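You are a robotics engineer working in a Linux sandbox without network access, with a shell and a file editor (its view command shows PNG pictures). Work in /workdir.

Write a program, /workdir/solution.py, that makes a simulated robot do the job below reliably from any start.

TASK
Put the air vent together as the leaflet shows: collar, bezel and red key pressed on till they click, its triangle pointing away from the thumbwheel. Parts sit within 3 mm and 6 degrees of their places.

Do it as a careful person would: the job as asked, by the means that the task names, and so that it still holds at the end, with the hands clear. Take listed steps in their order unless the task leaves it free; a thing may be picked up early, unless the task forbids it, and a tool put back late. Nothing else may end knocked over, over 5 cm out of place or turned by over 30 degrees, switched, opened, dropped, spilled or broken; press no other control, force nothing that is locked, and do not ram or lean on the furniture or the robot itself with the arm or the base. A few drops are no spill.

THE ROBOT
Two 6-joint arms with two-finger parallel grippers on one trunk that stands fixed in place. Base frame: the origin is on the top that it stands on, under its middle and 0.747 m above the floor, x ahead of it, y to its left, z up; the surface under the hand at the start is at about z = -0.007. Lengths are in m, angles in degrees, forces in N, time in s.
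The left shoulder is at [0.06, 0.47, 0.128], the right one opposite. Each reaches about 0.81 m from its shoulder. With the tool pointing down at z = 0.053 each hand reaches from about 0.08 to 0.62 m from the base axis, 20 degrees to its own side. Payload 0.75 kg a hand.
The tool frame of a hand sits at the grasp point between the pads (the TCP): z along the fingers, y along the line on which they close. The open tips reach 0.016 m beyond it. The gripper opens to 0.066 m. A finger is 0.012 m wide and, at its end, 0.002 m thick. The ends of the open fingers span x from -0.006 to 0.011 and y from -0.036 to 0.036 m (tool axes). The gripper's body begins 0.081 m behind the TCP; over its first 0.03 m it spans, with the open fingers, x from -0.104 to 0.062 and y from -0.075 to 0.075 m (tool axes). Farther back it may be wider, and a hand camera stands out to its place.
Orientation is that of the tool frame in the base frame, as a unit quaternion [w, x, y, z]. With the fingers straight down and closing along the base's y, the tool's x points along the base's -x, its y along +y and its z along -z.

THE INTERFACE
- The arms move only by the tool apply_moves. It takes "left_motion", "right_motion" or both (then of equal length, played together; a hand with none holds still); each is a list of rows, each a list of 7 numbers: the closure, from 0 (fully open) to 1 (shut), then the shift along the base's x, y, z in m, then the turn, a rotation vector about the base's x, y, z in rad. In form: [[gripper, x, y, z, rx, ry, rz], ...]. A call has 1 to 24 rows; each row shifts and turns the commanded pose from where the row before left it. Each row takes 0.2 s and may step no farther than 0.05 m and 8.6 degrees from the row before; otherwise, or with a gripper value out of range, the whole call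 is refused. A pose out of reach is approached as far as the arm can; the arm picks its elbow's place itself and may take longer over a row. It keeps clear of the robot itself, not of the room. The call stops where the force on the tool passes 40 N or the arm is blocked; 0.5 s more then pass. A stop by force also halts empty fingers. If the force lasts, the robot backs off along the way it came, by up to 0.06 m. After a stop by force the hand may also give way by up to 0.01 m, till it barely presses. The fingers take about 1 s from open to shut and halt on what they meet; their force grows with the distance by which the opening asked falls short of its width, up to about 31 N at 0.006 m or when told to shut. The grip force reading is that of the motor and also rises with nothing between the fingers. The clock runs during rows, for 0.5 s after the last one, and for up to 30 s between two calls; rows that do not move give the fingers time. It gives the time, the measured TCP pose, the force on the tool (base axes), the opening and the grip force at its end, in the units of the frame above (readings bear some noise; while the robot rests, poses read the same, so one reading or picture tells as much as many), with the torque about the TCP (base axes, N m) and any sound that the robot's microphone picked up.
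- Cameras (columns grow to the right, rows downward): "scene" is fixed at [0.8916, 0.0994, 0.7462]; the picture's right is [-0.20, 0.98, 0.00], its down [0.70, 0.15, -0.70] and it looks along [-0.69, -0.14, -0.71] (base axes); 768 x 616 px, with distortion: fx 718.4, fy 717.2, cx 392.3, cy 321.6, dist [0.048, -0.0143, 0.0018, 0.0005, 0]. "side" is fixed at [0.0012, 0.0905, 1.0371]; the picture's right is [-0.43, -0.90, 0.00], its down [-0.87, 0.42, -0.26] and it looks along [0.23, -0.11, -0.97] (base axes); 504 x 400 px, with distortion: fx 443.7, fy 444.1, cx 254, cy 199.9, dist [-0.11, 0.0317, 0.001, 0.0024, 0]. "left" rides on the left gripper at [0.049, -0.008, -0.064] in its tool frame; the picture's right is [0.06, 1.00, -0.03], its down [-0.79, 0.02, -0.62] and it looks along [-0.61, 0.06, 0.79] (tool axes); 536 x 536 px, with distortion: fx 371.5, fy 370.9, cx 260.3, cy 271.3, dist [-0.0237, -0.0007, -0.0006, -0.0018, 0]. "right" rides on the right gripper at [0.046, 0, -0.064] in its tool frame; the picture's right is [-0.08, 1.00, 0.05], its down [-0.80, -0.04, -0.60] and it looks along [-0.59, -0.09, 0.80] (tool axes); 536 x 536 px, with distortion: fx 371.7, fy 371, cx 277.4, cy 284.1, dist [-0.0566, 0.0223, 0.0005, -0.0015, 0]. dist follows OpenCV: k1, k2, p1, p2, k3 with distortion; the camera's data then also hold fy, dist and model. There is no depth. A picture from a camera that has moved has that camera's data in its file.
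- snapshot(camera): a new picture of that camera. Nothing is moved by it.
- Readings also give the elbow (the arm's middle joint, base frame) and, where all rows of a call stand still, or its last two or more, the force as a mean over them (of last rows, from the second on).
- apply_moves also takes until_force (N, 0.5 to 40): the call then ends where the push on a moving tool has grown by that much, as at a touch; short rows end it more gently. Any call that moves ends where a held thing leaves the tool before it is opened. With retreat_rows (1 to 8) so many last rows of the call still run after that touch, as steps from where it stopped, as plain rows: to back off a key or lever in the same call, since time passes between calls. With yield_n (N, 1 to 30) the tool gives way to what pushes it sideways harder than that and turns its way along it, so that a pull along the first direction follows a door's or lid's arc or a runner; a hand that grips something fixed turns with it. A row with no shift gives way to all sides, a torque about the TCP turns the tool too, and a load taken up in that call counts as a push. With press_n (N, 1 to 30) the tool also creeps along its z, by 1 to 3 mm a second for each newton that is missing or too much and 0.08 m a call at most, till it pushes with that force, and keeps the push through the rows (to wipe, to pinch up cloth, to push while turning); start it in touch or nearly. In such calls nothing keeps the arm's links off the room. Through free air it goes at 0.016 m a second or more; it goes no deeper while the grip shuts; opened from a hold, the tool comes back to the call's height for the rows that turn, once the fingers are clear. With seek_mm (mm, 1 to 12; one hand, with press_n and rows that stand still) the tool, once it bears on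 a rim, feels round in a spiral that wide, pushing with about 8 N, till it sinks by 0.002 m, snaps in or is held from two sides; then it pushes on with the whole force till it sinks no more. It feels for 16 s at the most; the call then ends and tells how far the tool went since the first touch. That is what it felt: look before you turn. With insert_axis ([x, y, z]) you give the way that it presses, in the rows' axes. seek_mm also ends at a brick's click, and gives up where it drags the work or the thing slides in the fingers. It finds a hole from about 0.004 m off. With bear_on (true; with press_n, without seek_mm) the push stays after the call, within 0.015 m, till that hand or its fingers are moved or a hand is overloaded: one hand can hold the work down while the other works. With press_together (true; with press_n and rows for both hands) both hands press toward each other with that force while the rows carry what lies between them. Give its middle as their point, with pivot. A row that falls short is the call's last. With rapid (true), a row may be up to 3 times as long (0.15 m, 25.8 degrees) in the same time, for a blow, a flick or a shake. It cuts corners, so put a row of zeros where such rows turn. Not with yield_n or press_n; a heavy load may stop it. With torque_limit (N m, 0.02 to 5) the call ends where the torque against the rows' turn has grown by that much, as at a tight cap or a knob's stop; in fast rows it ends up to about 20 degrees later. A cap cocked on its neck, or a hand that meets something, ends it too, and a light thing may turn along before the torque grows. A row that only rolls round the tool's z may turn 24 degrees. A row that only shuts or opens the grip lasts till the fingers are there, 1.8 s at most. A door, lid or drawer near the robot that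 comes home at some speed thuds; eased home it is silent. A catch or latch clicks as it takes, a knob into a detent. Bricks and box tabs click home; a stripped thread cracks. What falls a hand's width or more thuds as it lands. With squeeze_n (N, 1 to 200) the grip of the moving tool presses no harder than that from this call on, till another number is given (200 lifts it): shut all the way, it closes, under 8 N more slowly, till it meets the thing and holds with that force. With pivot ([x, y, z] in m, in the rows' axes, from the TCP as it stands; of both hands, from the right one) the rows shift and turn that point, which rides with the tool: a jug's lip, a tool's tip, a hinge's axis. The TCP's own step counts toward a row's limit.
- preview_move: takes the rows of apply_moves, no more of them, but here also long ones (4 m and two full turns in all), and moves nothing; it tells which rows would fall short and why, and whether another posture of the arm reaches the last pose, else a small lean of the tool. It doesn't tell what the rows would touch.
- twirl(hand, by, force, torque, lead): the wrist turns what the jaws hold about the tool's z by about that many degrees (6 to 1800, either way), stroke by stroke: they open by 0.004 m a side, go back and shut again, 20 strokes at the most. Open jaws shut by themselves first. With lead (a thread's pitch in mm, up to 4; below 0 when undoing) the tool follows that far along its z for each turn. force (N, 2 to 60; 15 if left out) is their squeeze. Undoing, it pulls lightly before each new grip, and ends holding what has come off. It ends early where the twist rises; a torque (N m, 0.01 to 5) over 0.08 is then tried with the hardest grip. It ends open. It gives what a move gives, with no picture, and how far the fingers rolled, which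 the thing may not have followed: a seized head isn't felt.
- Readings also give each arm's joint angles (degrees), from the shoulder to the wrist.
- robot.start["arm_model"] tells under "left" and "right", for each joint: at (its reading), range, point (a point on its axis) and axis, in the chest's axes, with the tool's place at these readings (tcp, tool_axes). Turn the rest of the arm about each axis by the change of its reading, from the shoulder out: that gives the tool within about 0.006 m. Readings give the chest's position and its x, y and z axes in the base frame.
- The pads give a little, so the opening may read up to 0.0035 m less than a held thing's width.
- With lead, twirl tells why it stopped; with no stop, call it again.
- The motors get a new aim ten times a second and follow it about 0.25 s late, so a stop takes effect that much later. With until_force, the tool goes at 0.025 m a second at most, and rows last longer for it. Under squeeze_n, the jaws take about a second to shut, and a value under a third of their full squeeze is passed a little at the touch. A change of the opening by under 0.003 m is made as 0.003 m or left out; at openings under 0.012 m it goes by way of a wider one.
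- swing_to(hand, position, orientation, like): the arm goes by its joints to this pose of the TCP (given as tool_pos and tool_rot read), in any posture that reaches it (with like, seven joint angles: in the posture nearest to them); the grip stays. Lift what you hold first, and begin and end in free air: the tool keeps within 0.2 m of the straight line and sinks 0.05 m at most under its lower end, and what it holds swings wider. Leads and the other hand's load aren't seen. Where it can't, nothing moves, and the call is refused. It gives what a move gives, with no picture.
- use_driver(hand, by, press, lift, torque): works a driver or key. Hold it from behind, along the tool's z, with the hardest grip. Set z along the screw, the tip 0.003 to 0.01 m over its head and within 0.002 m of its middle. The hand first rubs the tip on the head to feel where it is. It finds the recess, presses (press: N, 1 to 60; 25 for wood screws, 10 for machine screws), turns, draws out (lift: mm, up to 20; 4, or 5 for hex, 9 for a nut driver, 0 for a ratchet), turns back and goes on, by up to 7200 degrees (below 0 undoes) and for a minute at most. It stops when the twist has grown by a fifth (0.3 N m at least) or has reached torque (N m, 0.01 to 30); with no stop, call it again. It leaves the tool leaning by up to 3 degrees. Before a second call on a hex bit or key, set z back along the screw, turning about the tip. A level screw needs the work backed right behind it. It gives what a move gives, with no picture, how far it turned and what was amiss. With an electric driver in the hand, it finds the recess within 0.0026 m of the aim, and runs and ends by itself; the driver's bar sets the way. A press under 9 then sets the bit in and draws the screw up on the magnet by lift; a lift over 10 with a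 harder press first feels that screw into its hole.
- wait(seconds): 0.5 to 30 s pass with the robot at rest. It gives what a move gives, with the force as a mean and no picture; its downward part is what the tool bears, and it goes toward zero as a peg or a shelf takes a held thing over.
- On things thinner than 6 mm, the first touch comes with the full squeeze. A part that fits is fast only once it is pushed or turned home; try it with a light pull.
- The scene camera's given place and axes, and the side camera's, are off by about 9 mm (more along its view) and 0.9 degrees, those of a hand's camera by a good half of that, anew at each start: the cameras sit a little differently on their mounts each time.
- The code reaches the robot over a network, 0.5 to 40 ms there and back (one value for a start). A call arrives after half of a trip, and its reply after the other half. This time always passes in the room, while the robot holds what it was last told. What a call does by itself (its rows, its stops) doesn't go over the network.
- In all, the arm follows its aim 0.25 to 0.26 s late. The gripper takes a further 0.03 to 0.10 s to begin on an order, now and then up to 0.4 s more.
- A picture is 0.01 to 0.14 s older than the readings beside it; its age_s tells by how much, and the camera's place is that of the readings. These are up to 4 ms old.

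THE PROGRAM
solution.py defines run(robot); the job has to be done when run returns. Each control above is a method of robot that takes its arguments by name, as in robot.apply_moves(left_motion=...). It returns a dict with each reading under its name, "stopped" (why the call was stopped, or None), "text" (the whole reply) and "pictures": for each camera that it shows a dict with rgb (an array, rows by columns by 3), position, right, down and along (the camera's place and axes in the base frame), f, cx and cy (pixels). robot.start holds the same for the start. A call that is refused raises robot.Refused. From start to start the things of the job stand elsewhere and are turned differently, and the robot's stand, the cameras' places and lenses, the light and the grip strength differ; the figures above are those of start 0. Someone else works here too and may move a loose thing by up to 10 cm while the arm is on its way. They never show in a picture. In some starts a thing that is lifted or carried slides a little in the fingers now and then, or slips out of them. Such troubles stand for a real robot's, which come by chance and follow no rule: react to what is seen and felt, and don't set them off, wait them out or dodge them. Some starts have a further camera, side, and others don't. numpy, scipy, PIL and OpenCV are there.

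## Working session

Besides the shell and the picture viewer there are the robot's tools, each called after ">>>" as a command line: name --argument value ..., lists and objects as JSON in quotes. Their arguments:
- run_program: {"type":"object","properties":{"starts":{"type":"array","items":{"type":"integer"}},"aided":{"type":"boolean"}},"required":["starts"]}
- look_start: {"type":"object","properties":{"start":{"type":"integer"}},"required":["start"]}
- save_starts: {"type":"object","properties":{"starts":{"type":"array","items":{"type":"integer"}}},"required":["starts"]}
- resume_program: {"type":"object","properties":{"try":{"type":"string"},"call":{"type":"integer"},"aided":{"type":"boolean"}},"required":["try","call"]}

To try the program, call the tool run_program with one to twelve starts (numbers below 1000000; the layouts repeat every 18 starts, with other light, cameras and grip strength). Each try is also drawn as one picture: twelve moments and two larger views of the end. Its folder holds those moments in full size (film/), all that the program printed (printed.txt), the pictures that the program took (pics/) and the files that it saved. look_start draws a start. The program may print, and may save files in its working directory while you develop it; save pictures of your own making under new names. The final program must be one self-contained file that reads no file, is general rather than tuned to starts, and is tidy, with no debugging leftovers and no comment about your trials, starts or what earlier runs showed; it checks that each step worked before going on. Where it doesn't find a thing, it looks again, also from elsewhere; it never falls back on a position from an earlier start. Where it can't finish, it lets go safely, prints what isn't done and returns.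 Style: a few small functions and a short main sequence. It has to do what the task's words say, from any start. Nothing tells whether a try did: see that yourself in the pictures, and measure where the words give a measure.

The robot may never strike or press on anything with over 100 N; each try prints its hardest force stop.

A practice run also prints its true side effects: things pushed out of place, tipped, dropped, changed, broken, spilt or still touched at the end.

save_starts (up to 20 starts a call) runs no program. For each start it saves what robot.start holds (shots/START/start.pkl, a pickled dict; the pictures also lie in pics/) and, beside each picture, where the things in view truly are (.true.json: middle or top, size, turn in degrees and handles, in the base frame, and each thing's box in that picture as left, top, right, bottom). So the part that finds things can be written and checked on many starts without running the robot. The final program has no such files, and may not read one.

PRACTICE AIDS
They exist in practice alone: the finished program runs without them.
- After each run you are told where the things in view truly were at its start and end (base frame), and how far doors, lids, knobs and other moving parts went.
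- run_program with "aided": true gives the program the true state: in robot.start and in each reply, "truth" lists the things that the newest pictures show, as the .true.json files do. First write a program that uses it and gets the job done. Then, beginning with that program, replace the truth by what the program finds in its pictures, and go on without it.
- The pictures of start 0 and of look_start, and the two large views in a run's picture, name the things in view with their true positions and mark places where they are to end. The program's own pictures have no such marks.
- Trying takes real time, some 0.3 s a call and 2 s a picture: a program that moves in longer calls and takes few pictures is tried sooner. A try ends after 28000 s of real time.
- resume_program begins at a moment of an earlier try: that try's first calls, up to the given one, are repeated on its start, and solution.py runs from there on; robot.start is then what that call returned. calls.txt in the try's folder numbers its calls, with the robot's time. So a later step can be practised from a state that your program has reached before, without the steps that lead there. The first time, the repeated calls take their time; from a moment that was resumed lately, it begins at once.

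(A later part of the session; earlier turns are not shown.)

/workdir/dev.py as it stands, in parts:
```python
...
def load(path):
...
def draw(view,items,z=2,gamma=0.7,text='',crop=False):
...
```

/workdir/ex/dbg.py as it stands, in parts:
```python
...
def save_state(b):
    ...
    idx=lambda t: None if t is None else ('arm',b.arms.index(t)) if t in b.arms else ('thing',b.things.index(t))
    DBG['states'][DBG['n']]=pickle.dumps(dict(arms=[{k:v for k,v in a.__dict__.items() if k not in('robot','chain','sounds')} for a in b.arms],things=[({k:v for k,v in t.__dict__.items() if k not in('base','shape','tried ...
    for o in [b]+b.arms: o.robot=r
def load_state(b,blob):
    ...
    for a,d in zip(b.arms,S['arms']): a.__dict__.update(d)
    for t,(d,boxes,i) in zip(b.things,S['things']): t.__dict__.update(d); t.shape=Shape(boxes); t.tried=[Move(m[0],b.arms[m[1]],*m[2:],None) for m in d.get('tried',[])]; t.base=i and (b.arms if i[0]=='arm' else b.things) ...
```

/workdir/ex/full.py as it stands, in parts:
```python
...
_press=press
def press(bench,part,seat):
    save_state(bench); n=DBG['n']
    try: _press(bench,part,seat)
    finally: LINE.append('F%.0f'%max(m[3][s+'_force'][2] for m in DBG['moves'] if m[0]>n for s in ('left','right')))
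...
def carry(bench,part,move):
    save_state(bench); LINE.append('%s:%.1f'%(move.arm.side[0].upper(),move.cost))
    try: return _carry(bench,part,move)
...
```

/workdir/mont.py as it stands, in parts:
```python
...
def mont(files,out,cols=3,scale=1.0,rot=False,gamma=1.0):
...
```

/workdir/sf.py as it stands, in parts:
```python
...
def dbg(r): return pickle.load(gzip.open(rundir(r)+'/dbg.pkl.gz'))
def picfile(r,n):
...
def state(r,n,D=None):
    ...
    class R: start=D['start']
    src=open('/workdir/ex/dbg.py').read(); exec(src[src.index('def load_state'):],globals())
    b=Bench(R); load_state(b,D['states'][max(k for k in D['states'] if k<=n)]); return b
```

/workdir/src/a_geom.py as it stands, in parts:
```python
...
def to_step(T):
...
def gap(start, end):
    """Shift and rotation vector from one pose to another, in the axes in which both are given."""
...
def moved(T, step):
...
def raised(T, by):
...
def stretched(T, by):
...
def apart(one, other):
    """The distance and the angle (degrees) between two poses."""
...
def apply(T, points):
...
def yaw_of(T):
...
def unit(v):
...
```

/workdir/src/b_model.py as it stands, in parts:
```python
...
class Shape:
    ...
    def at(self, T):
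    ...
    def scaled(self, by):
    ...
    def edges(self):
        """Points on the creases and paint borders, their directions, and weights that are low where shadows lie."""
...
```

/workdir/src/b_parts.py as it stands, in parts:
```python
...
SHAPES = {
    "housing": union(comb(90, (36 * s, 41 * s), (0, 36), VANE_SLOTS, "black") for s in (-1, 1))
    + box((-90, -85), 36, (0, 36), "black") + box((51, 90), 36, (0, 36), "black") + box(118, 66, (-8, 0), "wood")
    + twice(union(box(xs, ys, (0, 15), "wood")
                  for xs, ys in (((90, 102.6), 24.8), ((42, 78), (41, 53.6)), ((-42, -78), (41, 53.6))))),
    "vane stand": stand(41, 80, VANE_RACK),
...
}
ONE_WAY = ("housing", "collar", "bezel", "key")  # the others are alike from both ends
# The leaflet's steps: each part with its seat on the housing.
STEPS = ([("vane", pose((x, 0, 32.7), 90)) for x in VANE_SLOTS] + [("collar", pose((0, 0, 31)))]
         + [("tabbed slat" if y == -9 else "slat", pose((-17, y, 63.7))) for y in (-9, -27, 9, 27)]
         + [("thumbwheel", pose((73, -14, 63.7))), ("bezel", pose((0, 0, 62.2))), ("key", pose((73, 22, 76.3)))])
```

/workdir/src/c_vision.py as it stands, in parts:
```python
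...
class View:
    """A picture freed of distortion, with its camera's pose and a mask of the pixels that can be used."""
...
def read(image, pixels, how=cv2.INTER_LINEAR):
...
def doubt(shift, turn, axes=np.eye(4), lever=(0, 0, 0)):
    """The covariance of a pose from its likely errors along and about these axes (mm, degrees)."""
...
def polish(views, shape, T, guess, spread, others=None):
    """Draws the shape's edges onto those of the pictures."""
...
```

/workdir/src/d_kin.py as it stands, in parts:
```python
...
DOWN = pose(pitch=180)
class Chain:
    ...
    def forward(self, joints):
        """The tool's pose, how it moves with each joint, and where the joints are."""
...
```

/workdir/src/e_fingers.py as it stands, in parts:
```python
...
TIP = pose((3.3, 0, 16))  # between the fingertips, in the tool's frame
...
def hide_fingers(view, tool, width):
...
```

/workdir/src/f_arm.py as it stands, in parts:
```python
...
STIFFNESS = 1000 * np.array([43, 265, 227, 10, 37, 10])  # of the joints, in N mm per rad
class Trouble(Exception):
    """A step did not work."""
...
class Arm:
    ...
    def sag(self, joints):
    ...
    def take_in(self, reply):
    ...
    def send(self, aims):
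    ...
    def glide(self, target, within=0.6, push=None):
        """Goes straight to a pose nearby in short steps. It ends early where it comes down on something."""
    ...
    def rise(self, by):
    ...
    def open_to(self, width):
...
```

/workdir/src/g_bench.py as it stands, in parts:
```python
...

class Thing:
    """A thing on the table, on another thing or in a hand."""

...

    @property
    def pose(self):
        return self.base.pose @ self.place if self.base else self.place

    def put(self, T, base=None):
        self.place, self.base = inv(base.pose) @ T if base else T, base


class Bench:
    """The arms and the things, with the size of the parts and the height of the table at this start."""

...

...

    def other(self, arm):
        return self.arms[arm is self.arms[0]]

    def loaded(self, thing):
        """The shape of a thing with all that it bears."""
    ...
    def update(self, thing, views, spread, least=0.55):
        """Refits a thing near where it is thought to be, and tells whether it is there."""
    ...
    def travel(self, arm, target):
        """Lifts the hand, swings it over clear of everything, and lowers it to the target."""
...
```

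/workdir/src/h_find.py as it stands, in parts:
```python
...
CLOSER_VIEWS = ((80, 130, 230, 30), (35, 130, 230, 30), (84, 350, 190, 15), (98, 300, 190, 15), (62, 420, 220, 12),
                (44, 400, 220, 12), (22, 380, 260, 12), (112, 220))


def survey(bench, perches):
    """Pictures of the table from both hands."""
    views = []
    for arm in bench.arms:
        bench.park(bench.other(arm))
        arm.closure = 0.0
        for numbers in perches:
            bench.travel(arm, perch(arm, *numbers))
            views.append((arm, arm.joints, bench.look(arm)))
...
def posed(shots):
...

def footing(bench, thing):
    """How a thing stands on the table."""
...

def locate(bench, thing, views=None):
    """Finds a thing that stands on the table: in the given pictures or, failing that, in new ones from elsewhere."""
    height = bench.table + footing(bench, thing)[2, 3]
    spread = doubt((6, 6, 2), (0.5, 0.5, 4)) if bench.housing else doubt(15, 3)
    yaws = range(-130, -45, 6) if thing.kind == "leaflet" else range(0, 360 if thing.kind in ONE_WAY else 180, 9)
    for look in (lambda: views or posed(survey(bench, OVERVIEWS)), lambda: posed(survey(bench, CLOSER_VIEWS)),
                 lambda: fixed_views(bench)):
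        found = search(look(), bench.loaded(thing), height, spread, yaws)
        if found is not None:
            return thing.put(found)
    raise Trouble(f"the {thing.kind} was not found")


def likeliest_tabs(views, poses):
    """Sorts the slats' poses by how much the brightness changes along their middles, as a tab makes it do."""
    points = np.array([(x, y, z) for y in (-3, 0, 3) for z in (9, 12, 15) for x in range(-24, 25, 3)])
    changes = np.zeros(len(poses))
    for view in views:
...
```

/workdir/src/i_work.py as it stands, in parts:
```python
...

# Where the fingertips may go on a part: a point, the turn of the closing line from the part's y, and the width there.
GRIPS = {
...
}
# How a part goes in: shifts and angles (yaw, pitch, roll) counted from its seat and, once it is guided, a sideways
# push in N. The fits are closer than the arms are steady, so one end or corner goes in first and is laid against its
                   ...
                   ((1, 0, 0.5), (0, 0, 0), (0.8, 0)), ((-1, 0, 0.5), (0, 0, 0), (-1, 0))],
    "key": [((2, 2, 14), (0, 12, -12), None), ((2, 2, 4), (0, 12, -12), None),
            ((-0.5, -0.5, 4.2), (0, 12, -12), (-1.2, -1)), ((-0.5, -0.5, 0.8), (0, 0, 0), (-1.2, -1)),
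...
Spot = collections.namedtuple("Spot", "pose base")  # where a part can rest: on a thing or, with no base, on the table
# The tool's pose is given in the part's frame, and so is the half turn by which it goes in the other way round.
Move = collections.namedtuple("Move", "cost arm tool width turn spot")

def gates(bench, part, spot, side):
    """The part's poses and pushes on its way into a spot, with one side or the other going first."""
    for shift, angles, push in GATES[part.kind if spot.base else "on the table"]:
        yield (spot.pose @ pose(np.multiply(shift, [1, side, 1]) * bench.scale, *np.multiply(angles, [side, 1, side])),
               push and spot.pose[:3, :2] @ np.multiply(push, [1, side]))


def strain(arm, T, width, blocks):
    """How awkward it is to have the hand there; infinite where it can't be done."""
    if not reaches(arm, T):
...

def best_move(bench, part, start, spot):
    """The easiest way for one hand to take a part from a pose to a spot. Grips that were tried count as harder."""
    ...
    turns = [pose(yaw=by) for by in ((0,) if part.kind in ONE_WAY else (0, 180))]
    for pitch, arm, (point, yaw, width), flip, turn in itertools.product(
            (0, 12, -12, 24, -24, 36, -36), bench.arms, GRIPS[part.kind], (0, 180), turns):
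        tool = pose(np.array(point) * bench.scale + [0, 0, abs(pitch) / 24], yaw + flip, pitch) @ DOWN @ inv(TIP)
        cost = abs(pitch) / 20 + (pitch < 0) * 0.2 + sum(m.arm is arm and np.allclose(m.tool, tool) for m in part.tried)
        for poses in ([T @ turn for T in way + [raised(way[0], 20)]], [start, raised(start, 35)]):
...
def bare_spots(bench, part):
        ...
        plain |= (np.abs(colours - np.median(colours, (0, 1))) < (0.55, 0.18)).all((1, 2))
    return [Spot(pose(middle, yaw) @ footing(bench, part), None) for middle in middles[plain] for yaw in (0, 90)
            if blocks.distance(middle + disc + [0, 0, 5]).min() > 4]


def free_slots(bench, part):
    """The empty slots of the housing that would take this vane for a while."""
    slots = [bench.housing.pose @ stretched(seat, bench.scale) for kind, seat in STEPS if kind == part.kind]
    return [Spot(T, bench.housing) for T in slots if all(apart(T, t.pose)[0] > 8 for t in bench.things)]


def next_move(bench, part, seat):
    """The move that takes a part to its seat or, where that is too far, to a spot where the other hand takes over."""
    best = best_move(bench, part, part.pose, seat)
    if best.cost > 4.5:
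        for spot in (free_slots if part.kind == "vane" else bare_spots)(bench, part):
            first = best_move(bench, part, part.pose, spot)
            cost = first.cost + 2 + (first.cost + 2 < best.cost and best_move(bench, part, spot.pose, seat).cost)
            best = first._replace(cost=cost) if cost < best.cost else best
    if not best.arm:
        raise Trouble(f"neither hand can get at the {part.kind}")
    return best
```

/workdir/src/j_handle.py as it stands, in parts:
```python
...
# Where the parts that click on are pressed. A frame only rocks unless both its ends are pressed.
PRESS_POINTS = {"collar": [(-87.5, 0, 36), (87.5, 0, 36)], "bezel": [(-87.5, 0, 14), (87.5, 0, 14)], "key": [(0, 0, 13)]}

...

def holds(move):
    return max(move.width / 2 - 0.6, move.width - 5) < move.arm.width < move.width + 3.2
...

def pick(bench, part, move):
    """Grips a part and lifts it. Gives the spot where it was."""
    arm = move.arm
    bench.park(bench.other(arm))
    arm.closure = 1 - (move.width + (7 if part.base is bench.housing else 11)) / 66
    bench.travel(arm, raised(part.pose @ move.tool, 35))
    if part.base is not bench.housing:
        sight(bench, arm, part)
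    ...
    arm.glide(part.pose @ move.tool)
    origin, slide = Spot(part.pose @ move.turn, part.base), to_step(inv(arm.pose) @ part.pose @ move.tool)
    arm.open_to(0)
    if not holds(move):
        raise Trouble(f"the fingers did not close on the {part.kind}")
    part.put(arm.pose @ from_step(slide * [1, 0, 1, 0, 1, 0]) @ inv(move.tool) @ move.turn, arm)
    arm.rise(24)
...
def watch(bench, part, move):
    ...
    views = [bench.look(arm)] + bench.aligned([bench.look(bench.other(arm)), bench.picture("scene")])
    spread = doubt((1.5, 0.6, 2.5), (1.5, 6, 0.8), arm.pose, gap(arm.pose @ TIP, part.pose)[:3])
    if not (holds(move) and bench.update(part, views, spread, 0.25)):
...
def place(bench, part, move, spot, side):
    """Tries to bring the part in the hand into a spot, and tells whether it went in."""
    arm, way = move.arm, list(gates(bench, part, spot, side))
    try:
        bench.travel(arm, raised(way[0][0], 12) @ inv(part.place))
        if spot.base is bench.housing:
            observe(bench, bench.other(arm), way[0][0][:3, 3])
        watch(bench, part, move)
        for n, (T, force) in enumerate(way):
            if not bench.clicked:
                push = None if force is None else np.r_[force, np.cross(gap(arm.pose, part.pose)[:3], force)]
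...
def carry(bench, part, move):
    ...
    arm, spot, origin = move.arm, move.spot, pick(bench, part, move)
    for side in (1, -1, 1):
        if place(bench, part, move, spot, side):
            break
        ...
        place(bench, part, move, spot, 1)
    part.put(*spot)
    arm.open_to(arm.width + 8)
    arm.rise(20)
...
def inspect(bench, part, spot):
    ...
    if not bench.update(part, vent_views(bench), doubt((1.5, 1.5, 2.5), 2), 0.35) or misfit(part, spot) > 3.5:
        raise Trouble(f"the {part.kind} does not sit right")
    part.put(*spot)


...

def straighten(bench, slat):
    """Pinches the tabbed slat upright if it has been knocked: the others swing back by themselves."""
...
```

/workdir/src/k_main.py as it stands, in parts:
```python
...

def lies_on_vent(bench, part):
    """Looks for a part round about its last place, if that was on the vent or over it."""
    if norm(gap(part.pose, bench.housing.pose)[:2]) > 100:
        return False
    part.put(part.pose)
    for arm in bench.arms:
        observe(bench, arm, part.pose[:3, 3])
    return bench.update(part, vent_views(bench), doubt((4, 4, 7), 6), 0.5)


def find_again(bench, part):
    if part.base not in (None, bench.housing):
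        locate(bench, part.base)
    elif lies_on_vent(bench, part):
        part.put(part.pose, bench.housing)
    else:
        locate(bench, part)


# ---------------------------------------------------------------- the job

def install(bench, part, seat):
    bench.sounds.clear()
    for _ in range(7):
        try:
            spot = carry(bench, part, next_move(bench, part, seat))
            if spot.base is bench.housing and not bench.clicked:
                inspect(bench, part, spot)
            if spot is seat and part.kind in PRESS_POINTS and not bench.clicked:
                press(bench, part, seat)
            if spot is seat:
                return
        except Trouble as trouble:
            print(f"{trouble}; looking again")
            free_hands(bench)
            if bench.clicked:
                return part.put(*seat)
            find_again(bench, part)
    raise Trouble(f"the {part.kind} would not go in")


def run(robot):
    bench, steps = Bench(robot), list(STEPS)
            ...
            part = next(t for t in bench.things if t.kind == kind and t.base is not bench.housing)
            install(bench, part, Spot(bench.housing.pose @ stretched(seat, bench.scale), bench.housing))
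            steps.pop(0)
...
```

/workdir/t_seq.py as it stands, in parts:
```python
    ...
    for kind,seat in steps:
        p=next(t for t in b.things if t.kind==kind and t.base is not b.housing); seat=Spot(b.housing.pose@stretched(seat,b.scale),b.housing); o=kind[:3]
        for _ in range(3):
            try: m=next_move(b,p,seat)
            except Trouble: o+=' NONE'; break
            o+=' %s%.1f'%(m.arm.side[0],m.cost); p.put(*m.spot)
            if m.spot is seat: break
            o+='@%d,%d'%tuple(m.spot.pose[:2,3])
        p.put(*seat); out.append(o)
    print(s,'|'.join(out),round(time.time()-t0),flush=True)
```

```bash
cd /workdir && python3 - <<'E'
def edit(p,*pairs):
    s=open(p).read()
    for a,b in pairs:
        assert s.count(a)==1,(p,a,s.count(a)); s=s.replace(a,b)
    open(p,'w').write(s)
def between(p,a,b):
    s=open(p).read(); return s[s.index(a):s.index(b,s.index(a))] if b else s[s.index(a):]
open('ed.py','w').write('''def edit(p,*pairs):
    s=open(p).read()
    for a,b in pairs:
        assert s.count(a)==1,(p,a,s.count(a)); s=s.replace(a,b)
    open(p,'w').write(s)
def between(p,a,b):
    s=open(p).read(); return s[s.index(a):s.index(b,s.index(a))] if b else s[s.index(a):]
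''')
p='src/g_bench.py'
edit(p,(between(p,'class Thing:','class Bench:'),'''class Spot:
    """A pose on a thing, in a hand or, with no base, in the room."""

    def __init__(self, place, base=None):
        self.place, self.base = place, base

    @property
    def pose(self):
        return self.base.pose @ self.place if self.base else self.place

    @property
    def upright(self):
        return self.pose[2, 2] > 0.75

    def put(self, T, base=None):
        self.place, self.base = inv(base.pose) @ T if base else T, base


class Thing(Spot):
    """A shape at a spot. A part remembers its slot in its stand, and the moves that were begun with it."""

    def __init__(self, kind, scale, place=np.eye(4), base=None):
        super().__init__(stretched(place, scale), base)
        self.kind, self.shape, self.slot, self.tried = kind, SHAPES[kind].scaled(scale), None, []


'''),
(between(p,'    @property\n    def clicked','    def other'),'''    @property
    def latches(self):
        """How many more latches were heard to take during this step than to come undone."""
        return len(self.sounds) - 2 * self.sounds.count("pop")

    @property
    def clicked(self):
        return any(sound != "pop" for sound in self.sounds)

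'''))

p='src/h_find.py'
edit(p,(between(p,'def footing(','def likeliest_tabs'),'''def locate(bench, thing, views=None):
    """Finds a thing in the given pictures or, failing that, in new ones from elsewhere. Gives those that show it."""
    yaws = range(-130, -45, 6) if thing.kind == "leaflet" else range(0, 360, 9)
    for look in (lambda: views or posed(survey(bench, OVERVIEWS)), lambda: posed(survey(bench, CLOSER_VIEWS)),
                 lambda: fixed_views(bench)):
        seen = look()
        for height, lie in itertools.product(LEDGES[:len(LEDGES) if thing.tried else 1], LIES.get(thing.kind, [pose()])):
            lie, tilt = stretched(lie, bench.scale), 5 if height else 0.5
            spread = doubt((6, 6, 1.5 + tilt), (tilt, tilt, 4)) if bench.housing else doubt(15, 3)
            found = search(seen, bench.loaded(thing).at(lie), bench.table + height * bench.scale, spread, yaws)
            if found is not None:
                thing.put(found @ lie)
                return seen
    raise Trouble(f"the {thing.kind} was not found")


'''),
('''                (44, 400, 220, 12), (22, 380, 260, 12), (112, 220))
''','''                (44, 400, 220, 12), (22, 380, 260, 12), (112, 220))
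# The ways in which things lie on the table, the usual one first, and the heights at which a dropped part may lie.
LIES = {
    "housing": [pose((0, 0, 8))],
    "vane": [pose((0, 0, 2), roll=90)], "slat": [pose((0, 0, 2), roll=90)], "tabbed slat": [pose((0, 0, 3), roll=94)],
    "thumbwheel": [pose((0, 0, 17)), pose((0, 0, 14.4), pitch=56)],
    "key": [pose(), pose((0, 0, 13), pitch=180)]
    + [pose((0, 0, 10.5 if by % 180 else 12), pitch=90) @ pose(yaw=by) for by in (0, 90, 180, 270)],
}
LEDGES = (0, 10, 32, 52, 80)
'''))

p='src/i_work.py'
edit(p,(between(p,'# Where the fingertips','# How a part goes in'),'''# Where the fingertips may go on a part, closing along that pose's y, and the part's width there.
GRIPS = {
    "vane": [(pose((0, 0, -4)), 3.2)],
    "slat": [(pose((x, 0, 0)), 4) for x in (-28, 28)],
    "tabbed slat": [(pose((0, 0, 6)), 8)],
    "collar": [(pose((8, y, 20)), 5) for y in (-38.5, 38.5)],
    "thumbwheel": [(pose((0, 0, 8.5), 90), 12)],
    "bezel": [(pose((18, y, 5.5)), 7.8) for y in (39.9, -39.9)],
    "key": [(pose((0, 0, 4)), 21), (pose((0, 0, 4), 90), 24)],
}
BY_THE_EDGES = pose((0, -3, -3.3), roll=-90), 28
'''),
(between(p,'    "key": [((2, 2, 14)','# The tool\'s pose'),'''    "key": [((2, 2, 14), (0, 12, -12), None), ((2, 2, 3.3), (0, 12, -12), None),
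            ((-0.5, -0.5, 2.8), (0, 12, -12), (-1.2, -1)), ((-0.5, -0.5, 0.5), (0, 0, 0), (-1.2, -1)),
            ((0, 0, 0.3), (0, 0, 0), (0, 0))],
}
'''),
(between(p,'def gates(','def strain'),'''def gates(bench, part, spot, side):
    """The part's poses and pushes on its way into a spot, with one side or the other going first."""
    if not (spot.base and spot.upright):
        return [(raised(spot.pose, 16), None), (raised(spot.pose, 8), None), (spot.pose, np.zeros(3))]
    return [(spot.pose @ pose(np.multiply(shift, [1, side, 1]) * bench.scale, *np.multiply(angles, [side, 1, side])),
             push and spot.pose[:3, :2] @ np.multiply(push, [1, side])) for shift, angles, push in GATES[part.kind]]


'''),
('def best_move(bench, part, start, spot):','def best_move(bench, part, start, spot, grips=None):'),
('''    for pitch, arm, (point, yaw, width), flip, turn in itertools.product(
            (0, 12, -12, 24, -24, 36, -36), bench.arms, GRIPS[part.kind], (0, 180), turns):
        tool = pose(np.array(point) * bench.scale + [0, 0, abs(pitch) / 24], yaw + flip, pitch) @ DOWN @ inv(TIP)
''','''    for pitch, arm, (grip, width), flip, turn in itertools.product(
            (0, 12, -12, 24, -24, 36, -36), bench.arms, grips or GRIPS[part.kind], (0, 180), turns):
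        tool = stretched(grip, bench.scale) @ pose((0, 0, abs(pitch) / 24), flip, pitch) @ DOWN @ inv(TIP)
'''),
('''    return [Spot(pose(middle, yaw) @ footing(bench, part), None) for middle in middles[plain] for yaw in (0, 90)
''','''    lie = stretched(LIES.get(part.kind, [pose()])[0], bench.scale)
    return [Spot(pose(middle, yaw) @ lie) for middle in middles[plain] for yaw in (0, 90)
'''),
(between(p,'def free_slots(',None),'''def free_slots(bench, part):
    """The empty slots of the vent that would take this vane or slat for a while."""
    slots = [Spot(stretched(seat, bench.scale), bench.housing) for kind, seat in STEPS if kind in part.kind]
    return [slot for slot in slots if all(apart(slot.pose, t.pose)[0] > 8 for t in bench.things)]


def next_move(bench, part, seat):
    """The move that takes a part to its seat or, where that is too far, to a spot where the other hand takes over."""
    best = best_move(bench, part, part.pose, seat)
    if best.cost > 4.5:
        for spot in (free_slots if part.kind in BLADES else bare_spots)(bench, part):
            first = best_move(bench, part, part.pose, spot)
            cost = first.cost + 2 + (first.cost + 2 < best.cost and best_move(bench, part, spot.pose, seat).cost)
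            best = first._replace(cost=cost) if cost < best.cost else best
    return best


def rolling_moves(bench, part):
    """Moves that set a fallen wheel or key down where it is, turned as far toward upright as a hand can lean."""
    points, up = apply(part.pose, part.shape.edges()[0]), part.pose[:3, 2]
    for axis in [unit(np.cross(up, [0, 0, 1]))] if up[2] > -0.9 else [*part.pose[:3, :2].T, *-part.pose[:3, :2].T]:
        turn = np.r_[0, 0, 0, axis * min(np.arccos(up[2].clip(-1)), np.radians(75))]
        middle = pose((points.min(0) + points.max(0)) / 2, np.degrees(np.arctan2(-axis[0], axis[1])))
        grip = stretched(inv(part.pose) @ moved(middle, -turn / 2) @ pose((0, 0, -2)), 1 / bench.scale)
        for yaw in range(0, 360, 60):
            roll = middle @ pose(yaw=yaw) @ inv(middle) @ moved(middle, turn) @ inv(middle)
            spot = Spot(raised(roll @ part.pose, points[:, 2].min() - apply(roll, points)[:, 2].min()))
            yield best_move(bench, part, part.pose, spot, [(grip, np.ptp(points @ axis) / bench.scale)])


def hanging_moves(bench, part):
    """Moves that lay a fallen vane or slat flat into its slot in the stand, where it swings upright."""
    for yaw in (0, 180):
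        spot = Spot(part.slot.place @ pose(yaw=yaw, roll=90), part.slot.base)
        yield best_move(bench, part, part.pose, spot, [BY_THE_EDGES])
'''))
edit('src/b_parts.py',('ONE_WAY = ','BLADES = ("vane", "slat", "tabbed slat")\nONE_WAY = '))

p='src/j_handle.py'
edit(p,(between(p,'PRESS_POINTS = ','def holds'),'''PRESS_POINTS = {"collar": [(-84, 0, 36), (84, 0, 36)], "bezel": [(-84, 0, 14), (84, 0, 14)], "key": [(0, 0, 13)]}


def misfit(part, spot):
    """How far the part's worst end or corner is from its rest. It has play sideways, and can hardly be too low."""
    points = np.array([(x, y, 0) for x in (-1, 1) for y in (-1, 1)]) * [*BEARINGS[part.kind], 0]
    off = apply(part.pose, points) - apply(spot.pose, points)
    return max(off[:, 2].max(), (np.abs(off) * [0.7, 0.7, 0.5]).max())


'''),
('''    arm = move.arm
    bench.park(bench.other(arm))
''','''    arm = move.arm
    if not arm:
        raise Trouble(f"neither hand can get at the {part.kind}")
    bench.park(bench.other(arm))
'''),
('''    origin, slide = Spot(part.pose @ move.turn, part.base), to_step(inv(arm.pose) @ part.pose @ move.tool)
    arm.open_to(0)
    if not holds(move):
        raise Trouble(f"the fingers did not close on the {part.kind}")
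''','''    origin, slide = Spot(part.place @ move.turn, part.base), to_step(inv(arm.pose) @ part.pose @ move.tool)
    arm.open_to(0)
    if not holds(move):
        if part.kind == "tabbed slat" and not part.slot and 1 < arm.width < 5:
            pass_on_tab(bench, part.base)
        raise Trouble(f"the fingers did not close on the {part.kind}")
    part.slot = part.slot or Spot(part.place, part.base)
'''),
('''def pick(bench''','''def pass_on_tab(bench, rack):
    """Takes the next likeliest slat for the tabbed one."""
    slats = [t for t in bench.things if t.base is rack]
    for slat, T in zip(slats, np.roll([t.place for t in slats], -1, axis=0)):
        slat.place = T


def pick(bench'''),
('(1.5, 6, 0.8)','(3, 6, 0.8)'),
('''    arm, way = move.arm, list(gates(bench, part, spot, side))
    try:
        bench.travel(arm, raised(way[0][0], 12) @ inv(part.place))
        if spot.base is bench.housing:
            observe(bench, bench.other(arm), way[0][0][:3, 3])
        watch(bench, part, move)
        for n, (T, force) in enumerate(way):
''','''    arm, entry = move.arm, gates(bench, part, spot, side)[0][0]
    try:
        bench.travel(arm, raised(entry, 12) @ inv(part.place))
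        if spot.base is bench.housing:
            observe(bench, bench.other(arm), entry[:3, 3])
        elif spot.base:
            sight(bench, arm, spot.base)
        watch(bench, part, move)
        for n, (T, force) in enumerate(gates(bench, part, spot, side)):
'''),
('''    for side in (1, -1, 1):
''','''    near = np.sign(move.tool[1, 3]) if part.kind == "bezel" else 1  # its far side would give way in the shallow grip
    for side in (near, near, -near, near):
'''),
('''    part.put(*spot)
    arm.open_to(arm.width + 8)''','''    part.put(spot.pose, spot.base)
    arm.open_to(arm.width + 8)'''),
('''> 3.5:
        raise Trouble(f"the {part.kind} does not sit right")
    part.put(*spot)''','''> 2.6:
        raise Trouble(f"the {part.kind} does not sit right")
    part.put(spot.pose, spot.base)'''),
(between(p,'def straighten(',None),'''def pinch(bench, T, move):
    """Closes the fingers beside the tab of a slat that belongs at T, which stands it upright."""
    arm, tool = move.arm, T @ pose((28, 0, -9)) @ move.tool
    bench.park(bench.other(arm))
    arm.closure = 1 - 24 * bench.scale / 66
    bench.travel(arm, raised(tool, 35))
    for height in (18, 0):
        arm.glide(raised(tool, height), 1.5)
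    for width in (5, 12):
        arm.open_to(width)
    arm.rise(24)


def straighten(bench, slat):
    """Rights the tabbed slat if it has been knocked: the others swing back by themselves."""
    move = slat.tried[-1]
    for _ in range(3):
        if not tipped(bench, slat):
            return
        pinch(bench, slat.pose @ move.turn, move)
        observe(bench, bench.other(move.arm), slat.pose[:3, 3])


def pressing_pose(bench, arm, point, lean):
    """The shut fingertips on a point of the vent, with the hand leaning away from the other one."""
    yaw = yaw_of(bench.housing.pose) + 180 * (apply(inv(bench.housing.pose), arm.chain.points[1])[0] < 0)
    return pose(point, yaw, lean) @ DOWN @ inv(TIP)


def press(bench, part):
    """Presses on a part, a little harder each time, till a latch is heard."""
    points = sorted(apply(part.pose, np.array(PRESS_POINTS[part.kind]) * bench.scale), key=lambda p: -p[1])
    arms = bench.arms if points[1:] else [min(bench.arms, key=lambda arm: norm(arm.chain.points[1] - points[0]))]
    heard = len(bench.sounds)
    for arm in bench.arms:
        bench.park(arm)
    for arm, point in zip(arms, points):
        arm.closure, T = 1.0, pressing_pose(bench, arm, point, 15 if points[1:] else 0)
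        bench.travel(arm, raised(T, 22))
        for height in (10, 3):
            arm.glide(raised(T, height), 1.2)
    rests = [(arm, arm.joints + arm.sag(arm.joints)) for arm in arms]
    for force, (arm, rest) in itertools.product(range(4, 34, 4), rests):
        if not bench.sounds[heard:] and norm(arm.force) < 31:
            arm.send([rest - arm.chain.forward(rest)[1][2] * force / STIFFNESS] * 3)
    for arm, rest in rests:
        arm.send([rest] * 2)
    for arm in arms:
        arm.rise(12)


def latch(bench, part):
    """Presses a part on, if it is one that clicks, and then whatever was heard to come undone meanwhile."""
    stack = [t for t in bench.things if t.kind in PRESS_POINTS and t.base is bench.housing]
    if part in stack and not bench.clicked:
        press(bench, part)
    for top in stack[1:] or stack:
        if "pop" in bench.sounds and bench.latches < (part in stack):
            press(bench, top)
    if bench.latches < (part in stack):
        raise Trouble("a latch has come undone" if "pop" in bench.sounds else f"the {part.kind} did not click")
'''))

p='src/k_main.py'
edit(p,(between(p,'def lies_on_vent','def run('),'''def lies_on_vent(bench, part):
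    """Looks for a part round about the spot on the vent where it was going, if it got that far."""
    spot = part.tried[-1].spot
    if spot.base is not bench.housing or norm(gap(part.pose, bench.housing.pose)[:2]) > 100:
        return False
    if part.base is not bench.housing:
        part.put(raised(spot.pose, 4), bench.housing)
    for arm in bench.arms:
        observe(bench, arm, part.pose[:3, 3])
    found = bench.update(part, vent_views(bench), doubt(4, 6), 0.5)
    part.put(part.pose, bench.housing if part.kind in BLADES else None)
    return found


def find_again(bench, part):
    """Looks for a part on the vent, in its stand and all over the table."""
    if part.tried and lies_on_vent(bench, part):
        return
    if part.kind in BLADES:
        slot = part.slot or part
        part.put(slot.pose, slot.base)
        if bench.update(part, locate(bench, part.base), doubt(1, 2), 0.5):
            return
    locate(bench, part)


def stand_up(bench, part):
    moves = (hanging_moves if part.kind in BLADES else rolling_moves)(bench, part)
    carry(bench, part, min(moves, key=lambda move: move.cost))
    if part.kind == "tabbed slat" and part.base:
        pinch(bench, part.slot.pose, part.tried[0])


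# ---------------------------------------------------------------- the job

def advance(bench, part, seat):
    """Moves a part once, and tells whether it is then home."""
    if not bench.clicked:
        spot = carry(bench, part, next_move(bench, part, seat))
        if spot.base is bench.housing and not bench.clicked:
            inspect(bench, part, spot)
        if spot is not seat:
            return False
    part.put(seat.pose, seat.base)
    latch(bench, part)
    return True


def install(bench, part, seat):
    bench.sounds.clear()
    for _ in range(8):
        lost = not part.upright
        try:
            if lost:
                stand_up(bench, part)
            elif advance(bench, part, seat):
                return
        except Trouble as trouble:
            print(f"{trouble}; looking again")
            free_hands(bench)
            lost = not bench.clicked
        if lost:
            find_again(bench, part)
    raise Trouble(f"the {part.kind} would not go in")


'''),
('Spot(bench.housing.pose @ stretched(seat, bench.scale), bench.housing)','Spot(stretched(seat, bench.scale), bench.housing)'))

edit('ex/full.py',('def press(bench,part,seat):','def press(bench,part):'),('_press(bench,part,seat)','_press(bench,part)'),("move.arm.side[0].upper()","move.arm.side[0].upper() if move.arm else '-'"))
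edit('ex/dbg.py',("not in('base','shape','tried')}|dict(tried=[(m.cost,b.arms.index(m.arm),m.tool,m.width,m.turn) for m in t.tried])","not in('base','shape','tried','slot')}|dict(tried=[(m.cost,b.arms.index(m.arm),m.tool,m.width,m.turn,(m.spot.place,idx(m.spot.base))) for m in t.tried],slot=t.slot and (t.slot.place,idx(t.slot.base)))"),
("t.tried=[Move(m[0],b.arms[m[1]],*m[2:],None) for m in d.get('tried',[])];","sp=lambda s: s and Spot(s[0],s[1] and b.things[s[1][1]]); t.slot=sp(d.get('slot')); t.tried=[Move(m[0],b.arms[m[1]],*m[2:5],sp(m[5]) if m[5:] else None) for m in d.get('tried',[])];"))
s=open('t_seq.py').read().replace('Spot(b.housing.pose@stretched(seat,b.scale),b.housing)','Spot(stretched(seat,b.scale),b.housing)').replace('p.put(*m.spot)','p.put(m.spot.pose,m.spot.base)').replace('p.put(*seat)','p.put(seat.pose,seat.base)').replace("except Trouble: o+=' NONE'; break","except Trouble: pass\n            if not m.arm: o+=' NONE'; break")
open('t_seq.py','w').write(s)
E
python3 t_seq.py 0 7 12; cat > t_loc.py <<'E'
# t_loc.py RUN kind from to : offline locate on the hand pictures of a run
from sf import *
import dev
r,kind,a,e=sys.argv[1],sys.argv[2],int(sys.argv[3]),int(sys.argv[4]); D=dbg(r); b=state(r,max(a,min(D['states'])),D)
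def views_between(r,D,b,a,e):
    out=[]; M={m[0]:m for m in D['moves']}
    for n in range(1,e+1):
        if n in M:
            for arm in b.arms: arm.take_in(M[n][3])
        elif n>=a:
            f=picfile(r,n); v=View(load(f)); v.n=n; v.camera=os.path.basename(f)[:-4].split('_')[1]
            if v.camera in('left','right'): arm=b.arms[v.camera=='right']; v.pose=arm.pose@arm.mount
            else: v.pose=b.cameras.get(v.camera,v.pose)
            for arm in b.arms: hide_fingers(v,arm.pose,arm.width)
            out.append(v)
    return out
V=views_between(r,D,b,a,e); t=next((t for t in b.things if t.kind==kind and t.base is not b.housing),None) or next(t for t in b.things if t.kind==kind); t0=time.time()
if len(sys.argv)>5: t.tried=[1]
dev.survey=lambda *a:[]; dev.fixed_views=lambda b:[]
try:
    locate(b,t,V); print(t.pose[:3,3],Rotation.from_matrix(t.pose[:3,:3]).as_euler('ZYX',degrees=True),time.time()-t0)
    sc=[polish([v],t.shape,t.pose,t.pose,doubt(2,.5)) for v in V]; print([(v.n,round(f.score,2),int(f.count)) for v,f in zip(V,sc)])
    mont([draw(v,[(t.shape,t.pose)],z=3,crop=True) for v,f in zip(V,sc) if f.count>20],'v/f.png',4)
except Trouble as x: print(x,time.time()-t0)
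print([(t['centre'],t['yaw'],t['tilt']) for n in sorted(D['truth']) if a<=n<=e for t in D['truth'][n] if kind.split()[-1] in t['name'] and 'stand' not in t['name'] and (t['tilt']>3 or kind not in BLADES)][-1:])
E
grep snapshot runs/017_start310/calls.txt | tail -30 | awk '{printf $1" "}'; python3 t_loc.py 017_start310 thumbwheel 680 708
```

```text
0 van l1.2|van l0.0|van l0.0|van l0.0|van l0.0|col l0.8|tab r1.0|sla r0.4|sla r1.1|sla r1.3|thu r0.0|bez r0.9|key r2.0 2
7 van r2.0@242,24 l0.0|van r1.8|van r0.4|van r0.0|van r0.0|col l0.0|tab l0.0|sla l0.4|sla l0.3|sla l1.2|thu r0.1|bez r2.2|key r5.5 16
12 van l2.1|van l0.5|van l0.0|van l0.0|van l0.0|col l1.3|tab r0.1|sla r0.9|sla r0.0|sla r0.5|thu l2.0@125,-60 r0.0|bez r0.9|key l4.9@125,-120 r0.5 36
675 690 691 692 695 697 699 701 703 705 707 709 711 713 715 717 719 721 723 725 728 730 732 734 736 738 740 742 744 745 [367.44  19.43   5.11] [31.28 -0.07 -0.01] 6.0027101039886475
[(690, np.float64(0.28), 133), (691, np.float64(0.67), 122), (692, np.float64(0.6), 131), (695, 0.0, 0), (697, np.float64(0.34), 139), (699, np.float64(0.47), 156), (701, 0.0, 0), (703, 0.0, 0), (705, np.float64(0.56), 130), (707, np.float64(0.58), 130)]
[([0.367, 0.026, 0.003], -94.0, 57)]
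```

```bash
cd /workdir && wc -l src/* && cat src/h_find.py
```

```text
   73 src/a_geom.py
  101 src/b_model.py
   44 src/b_parts.py
  188 src/c_vision.py
   43 src/d_kin.py
   47 src/e_fingers.py
  114 src/f_arm.py
  144 src/g_bench.py
  150 src/h_find.py
  125 src/i_work.py
  196 src/j_handle.py
   98 src/k_main.py
 1323 total


# ---------------------------------------------------------------- finding the things, and calibrating

OVERVIEWS = ((92, 250), (70, 260), (48, 250), (26, 220))
CLOSER_VIEWS = ((80, 130, 230, 30), (35, 130, 230, 30), (84, 350, 190, 15), (98, 300, 190, 15), (62, 420, 220, 12),
                (44, 400, 220, 12), (22, 380, 260, 12), (112, 220))
# The ways in which things lie on the table, the usual one first, and the heights at which a dropped part may lie.
LIES = {
    "housing": [pose((0, 0, 8))],
    "vane": [pose((0, 0, 2), roll=90)], "slat": [pose((0, 0, 2), roll=90)], "tabbed slat": [pose((0, 0, 3), roll=94)],
    "thumbwheel": [pose((0, 0, 17)), pose((0, 0, 14.4), pitch=56)],
    "key": [pose(), pose((0, 0, 13), pitch=180)]
    + [pose((0, 0, 10.5 if by % 180 else 12), pitch=90) @ pose(yaw=by) for by in (0, 90, 180, 270)],
}
LEDGES = (0, 10, 32, 52, 80)


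def survey(bench, perches):
    """Pictures of the table from both hands."""
    views = []
    for arm in bench.arms:
        bench.park(bench.other(arm))
        arm.closure = 0.0
        for numbers in perches:
            bench.travel(arm, perch(arm, *numbers))
            views.append((arm, arm.joints, bench.look(arm)))
    return views


def posed(shots):
    for arm, joints, view in shots:
        view.pose = arm.chain.forward(joints + arm.offsets)[0] @ arm.mount
    return [view for _, _, view in shots]


def fixed_views(bench):
    """Pictures from the room's cameras, whose poses are corrected on the housing once that is known."""
    for arm in bench.arms:
        bench.park(arm)
    views = [bench.picture(name) for name in ("scene", "side") if name in bench.robot.start["pictures"]]
    return bench.aligned(views) if bench.housing else views


def search(views, shape, height, spread, yaws):
    """The pose of a shape that these pictures bear out best, or None."""
    hints = sorted((hint for view in views for hint in sweep(view, shape, height, yaws)[:2]), key=lambda h: -h[0])
    best, most = None, 0
    for _, view, T in hints[:7]:
        found = fit([view], shape, T, spread, count=1)
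        turned = [found.pose @ pose(yaw=by) for by in (90, 180, 270) if len(yaws) > 20]
        found = max([found] + [polish([view], shape, T, T, spread) for T in turned], key=lambda f: f.score)
        if found.score > 0.68:
            checks = [polish([v], shape, found.pose, found.pose, doubt(2, 0.5)) for v in views]
            support = sum(f.count * max(f.score - 0.55, 0) ** 2 for f in checks)
            best, most = (found.pose, support) if support > most else (best, most)
    return best


def calibrate(bench, housing):
    """Looks at the housing from all round, to learn the joints' offsets, the cameras' mounts and the parts' size."""
    mounts, sightings = [arm.mount for arm in bench.arms], []
    given = np.r_[np.zeros(24), housing[:2, 3], 0, yaw_of(housing), 1]
    loose = np.r_[np.tile([.02, .01, .01, .05, .03, .05, 5, 5, 5, .006, .006, .006], 2), 30, 30, 8, 3, .05]

    def misses(x):
        seen = [gap(bench.arms[k].chain.forward(joints + x[12 * k:][:6])[0] @ moved(mounts[k], x[12 * k + 6:][:6])
                    @ stretched(sight, x[28]), pose(x[24:27], x[27])) for k, joints, sight in sightings]
        return np.r_[np.ravel(np.array(seen) * [2, 2, 2, 300, 300, 300]), (x - given) / loose]

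    def adopt(x):
        x = least_squares(misses, x, x_scale=loose, loss="soft_l1", ftol=1e-4).x
        for k, arm in enumerate(bench.arms):
            arm.offsets, arm.mount = x[12 * k:][:6], moved(mounts[k], x[12 * k + 6:][:6])
        return x

    x = given.copy()
    for k, arm in enumerate(bench.arms):
        bench.park(bench.other(arm))
        views = []
        for angles in ((0, -12), (0, 15), (-70, 25), (-140, 35), (-90, -10), (90, -10), (140, 35), (70, 25)):
            T = first_free(bench, arm, (vantage(arm, x[24:27] + [0, 0, 18], distance, *angles, lean)
                                        for distance in (225, 280) for lean in range(0, 45, 5)))
            if T is None:
                continue
            bench.travel(arm, T)
            view, spread = bench.look(arm), doubt(15, 3) if len(views) < 4 else doubt(6, 1.5)
            found = fit([view], SHAPES["housing"].scaled(x[28]), pose(x[24:27], x[27]), spread)
            if found.score > 0.68:
                views.append(view)
                sightings.append((k, arm.joints, stretched(inv(view.pose) @ found.pose, 1 / x[28])))
                x = adopt(x)
        if len(views) < 4:
            raise Trouble("the housing was not seen well enough to calibrate on")
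        for view in views:
            view.mask[:] = 1
        found = max((fit_mount(view, arm.mount, arm.width) for view in views), key=lambda f: f.score)
        if found.score > 0.7:
            given[12 * k + 6:][:3], loose[12 * k + 6:][:3] = gap(mounts[k], found.pose)[:3], 0.1
            x = adopt(x)
    bench.scale, bench.table = x[28], x[26] - 8 * x[28]
    bench.housing = Thing("housing", bench.scale)
    bench.housing.put(pose(x[24:27], x[27]))
    bench.things.append(bench.housing)


def locate(bench, thing, views=None):
    """Finds a thing in the given pictures or, failing that, in new ones from elsewhere. Gives those that show it."""
    yaws = range(-130, -45, 6) if thing.kind == "leaflet" else range(0, 360, 9)
    for look in (lambda: views or posed(survey(bench, OVERVIEWS)), lambda: posed(survey(bench, CLOSER_VIEWS)),
                 lambda: fixed_views(bench)):
        seen = look()
        for height, lie in itertools.product(LEDGES[:len(LEDGES) if thing.tried else 1], LIES.get(thing.kind, [pose()])):
            lie, tilt = stretched(lie, bench.scale), 5 if height else 0.5
            spread = doubt((6, 6, 1.5 + tilt), (tilt, tilt, 4)) if bench.housing else doubt(15, 3)
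            found = search(seen, bench.loaded(thing).at(lie), bench.table + height * bench.scale, spread, yaws)
            if found is not None:
                thing.put(found @ lie)
                return seen
    raise Trouble(f"the {thing.kind} was not found")


def likeliest_tabs(views, poses):
    """Sorts the slats' poses by how much the brightness changes along their middles, as a tab makes it do."""
    points = np.array([(x, y, z) for y in (-3, 0, 3) for z in (9, 12, 15) for x in range(-24, 25, 3)])
    changes = np.zeros(len(poses))
    for view in views:
        pixels = np.vstack([view.project(apply(inv(view.pose) @ T, points)) for T in poses])
        if view.usable(pixels).all():
            brightness = np.log(read(view.red_blue, pixels[None]).sum(2) + 30).reshape(len(poses), 9, -1)
            changes += np.abs(np.diff(brightness)).sum((1, 2))
    return [poses[i] for i in np.argsort(-changes)]


def take_stock(bench):
    """Finds the housing, calibrates on it, and finds everything else."""
    shots, housing = survey(bench, OVERVIEWS), Thing("housing", 1)
    locate(bench, housing, posed(shots))
    calibrate(bench, housing.pose)
    views = posed(shots)
    for kind in ("leaflet", "vane stand", "slat stand", "collar", "bezel", "key", "thumbwheel"):
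        thing = Thing(kind, 1 if kind == "leaflet" else bench.scale, pose((0, 0, -500)))
        bench.things += [thing] + [Thing(kind.split()[0], bench.scale, pose((0, y, 28 - PIN_DEPTH)), thing)
                                   for y in {"vane stand": VANE_RACK, "slat stand": SLAT_RACK}.get(kind, ())]
        locate(bench, thing, views)
    slats = [t for t in bench.things if t.kind == "slat"]
    for slat, T in zip(slats, likeliest_tabs(views, [t.pose for t in slats])):
        slat.put(T, slat.base)
    slats[0].kind, slats[0].shape = "tabbed slat", SHAPES["tabbed slat"].scaled(bench.scale)
    fixed_views(bench)
```

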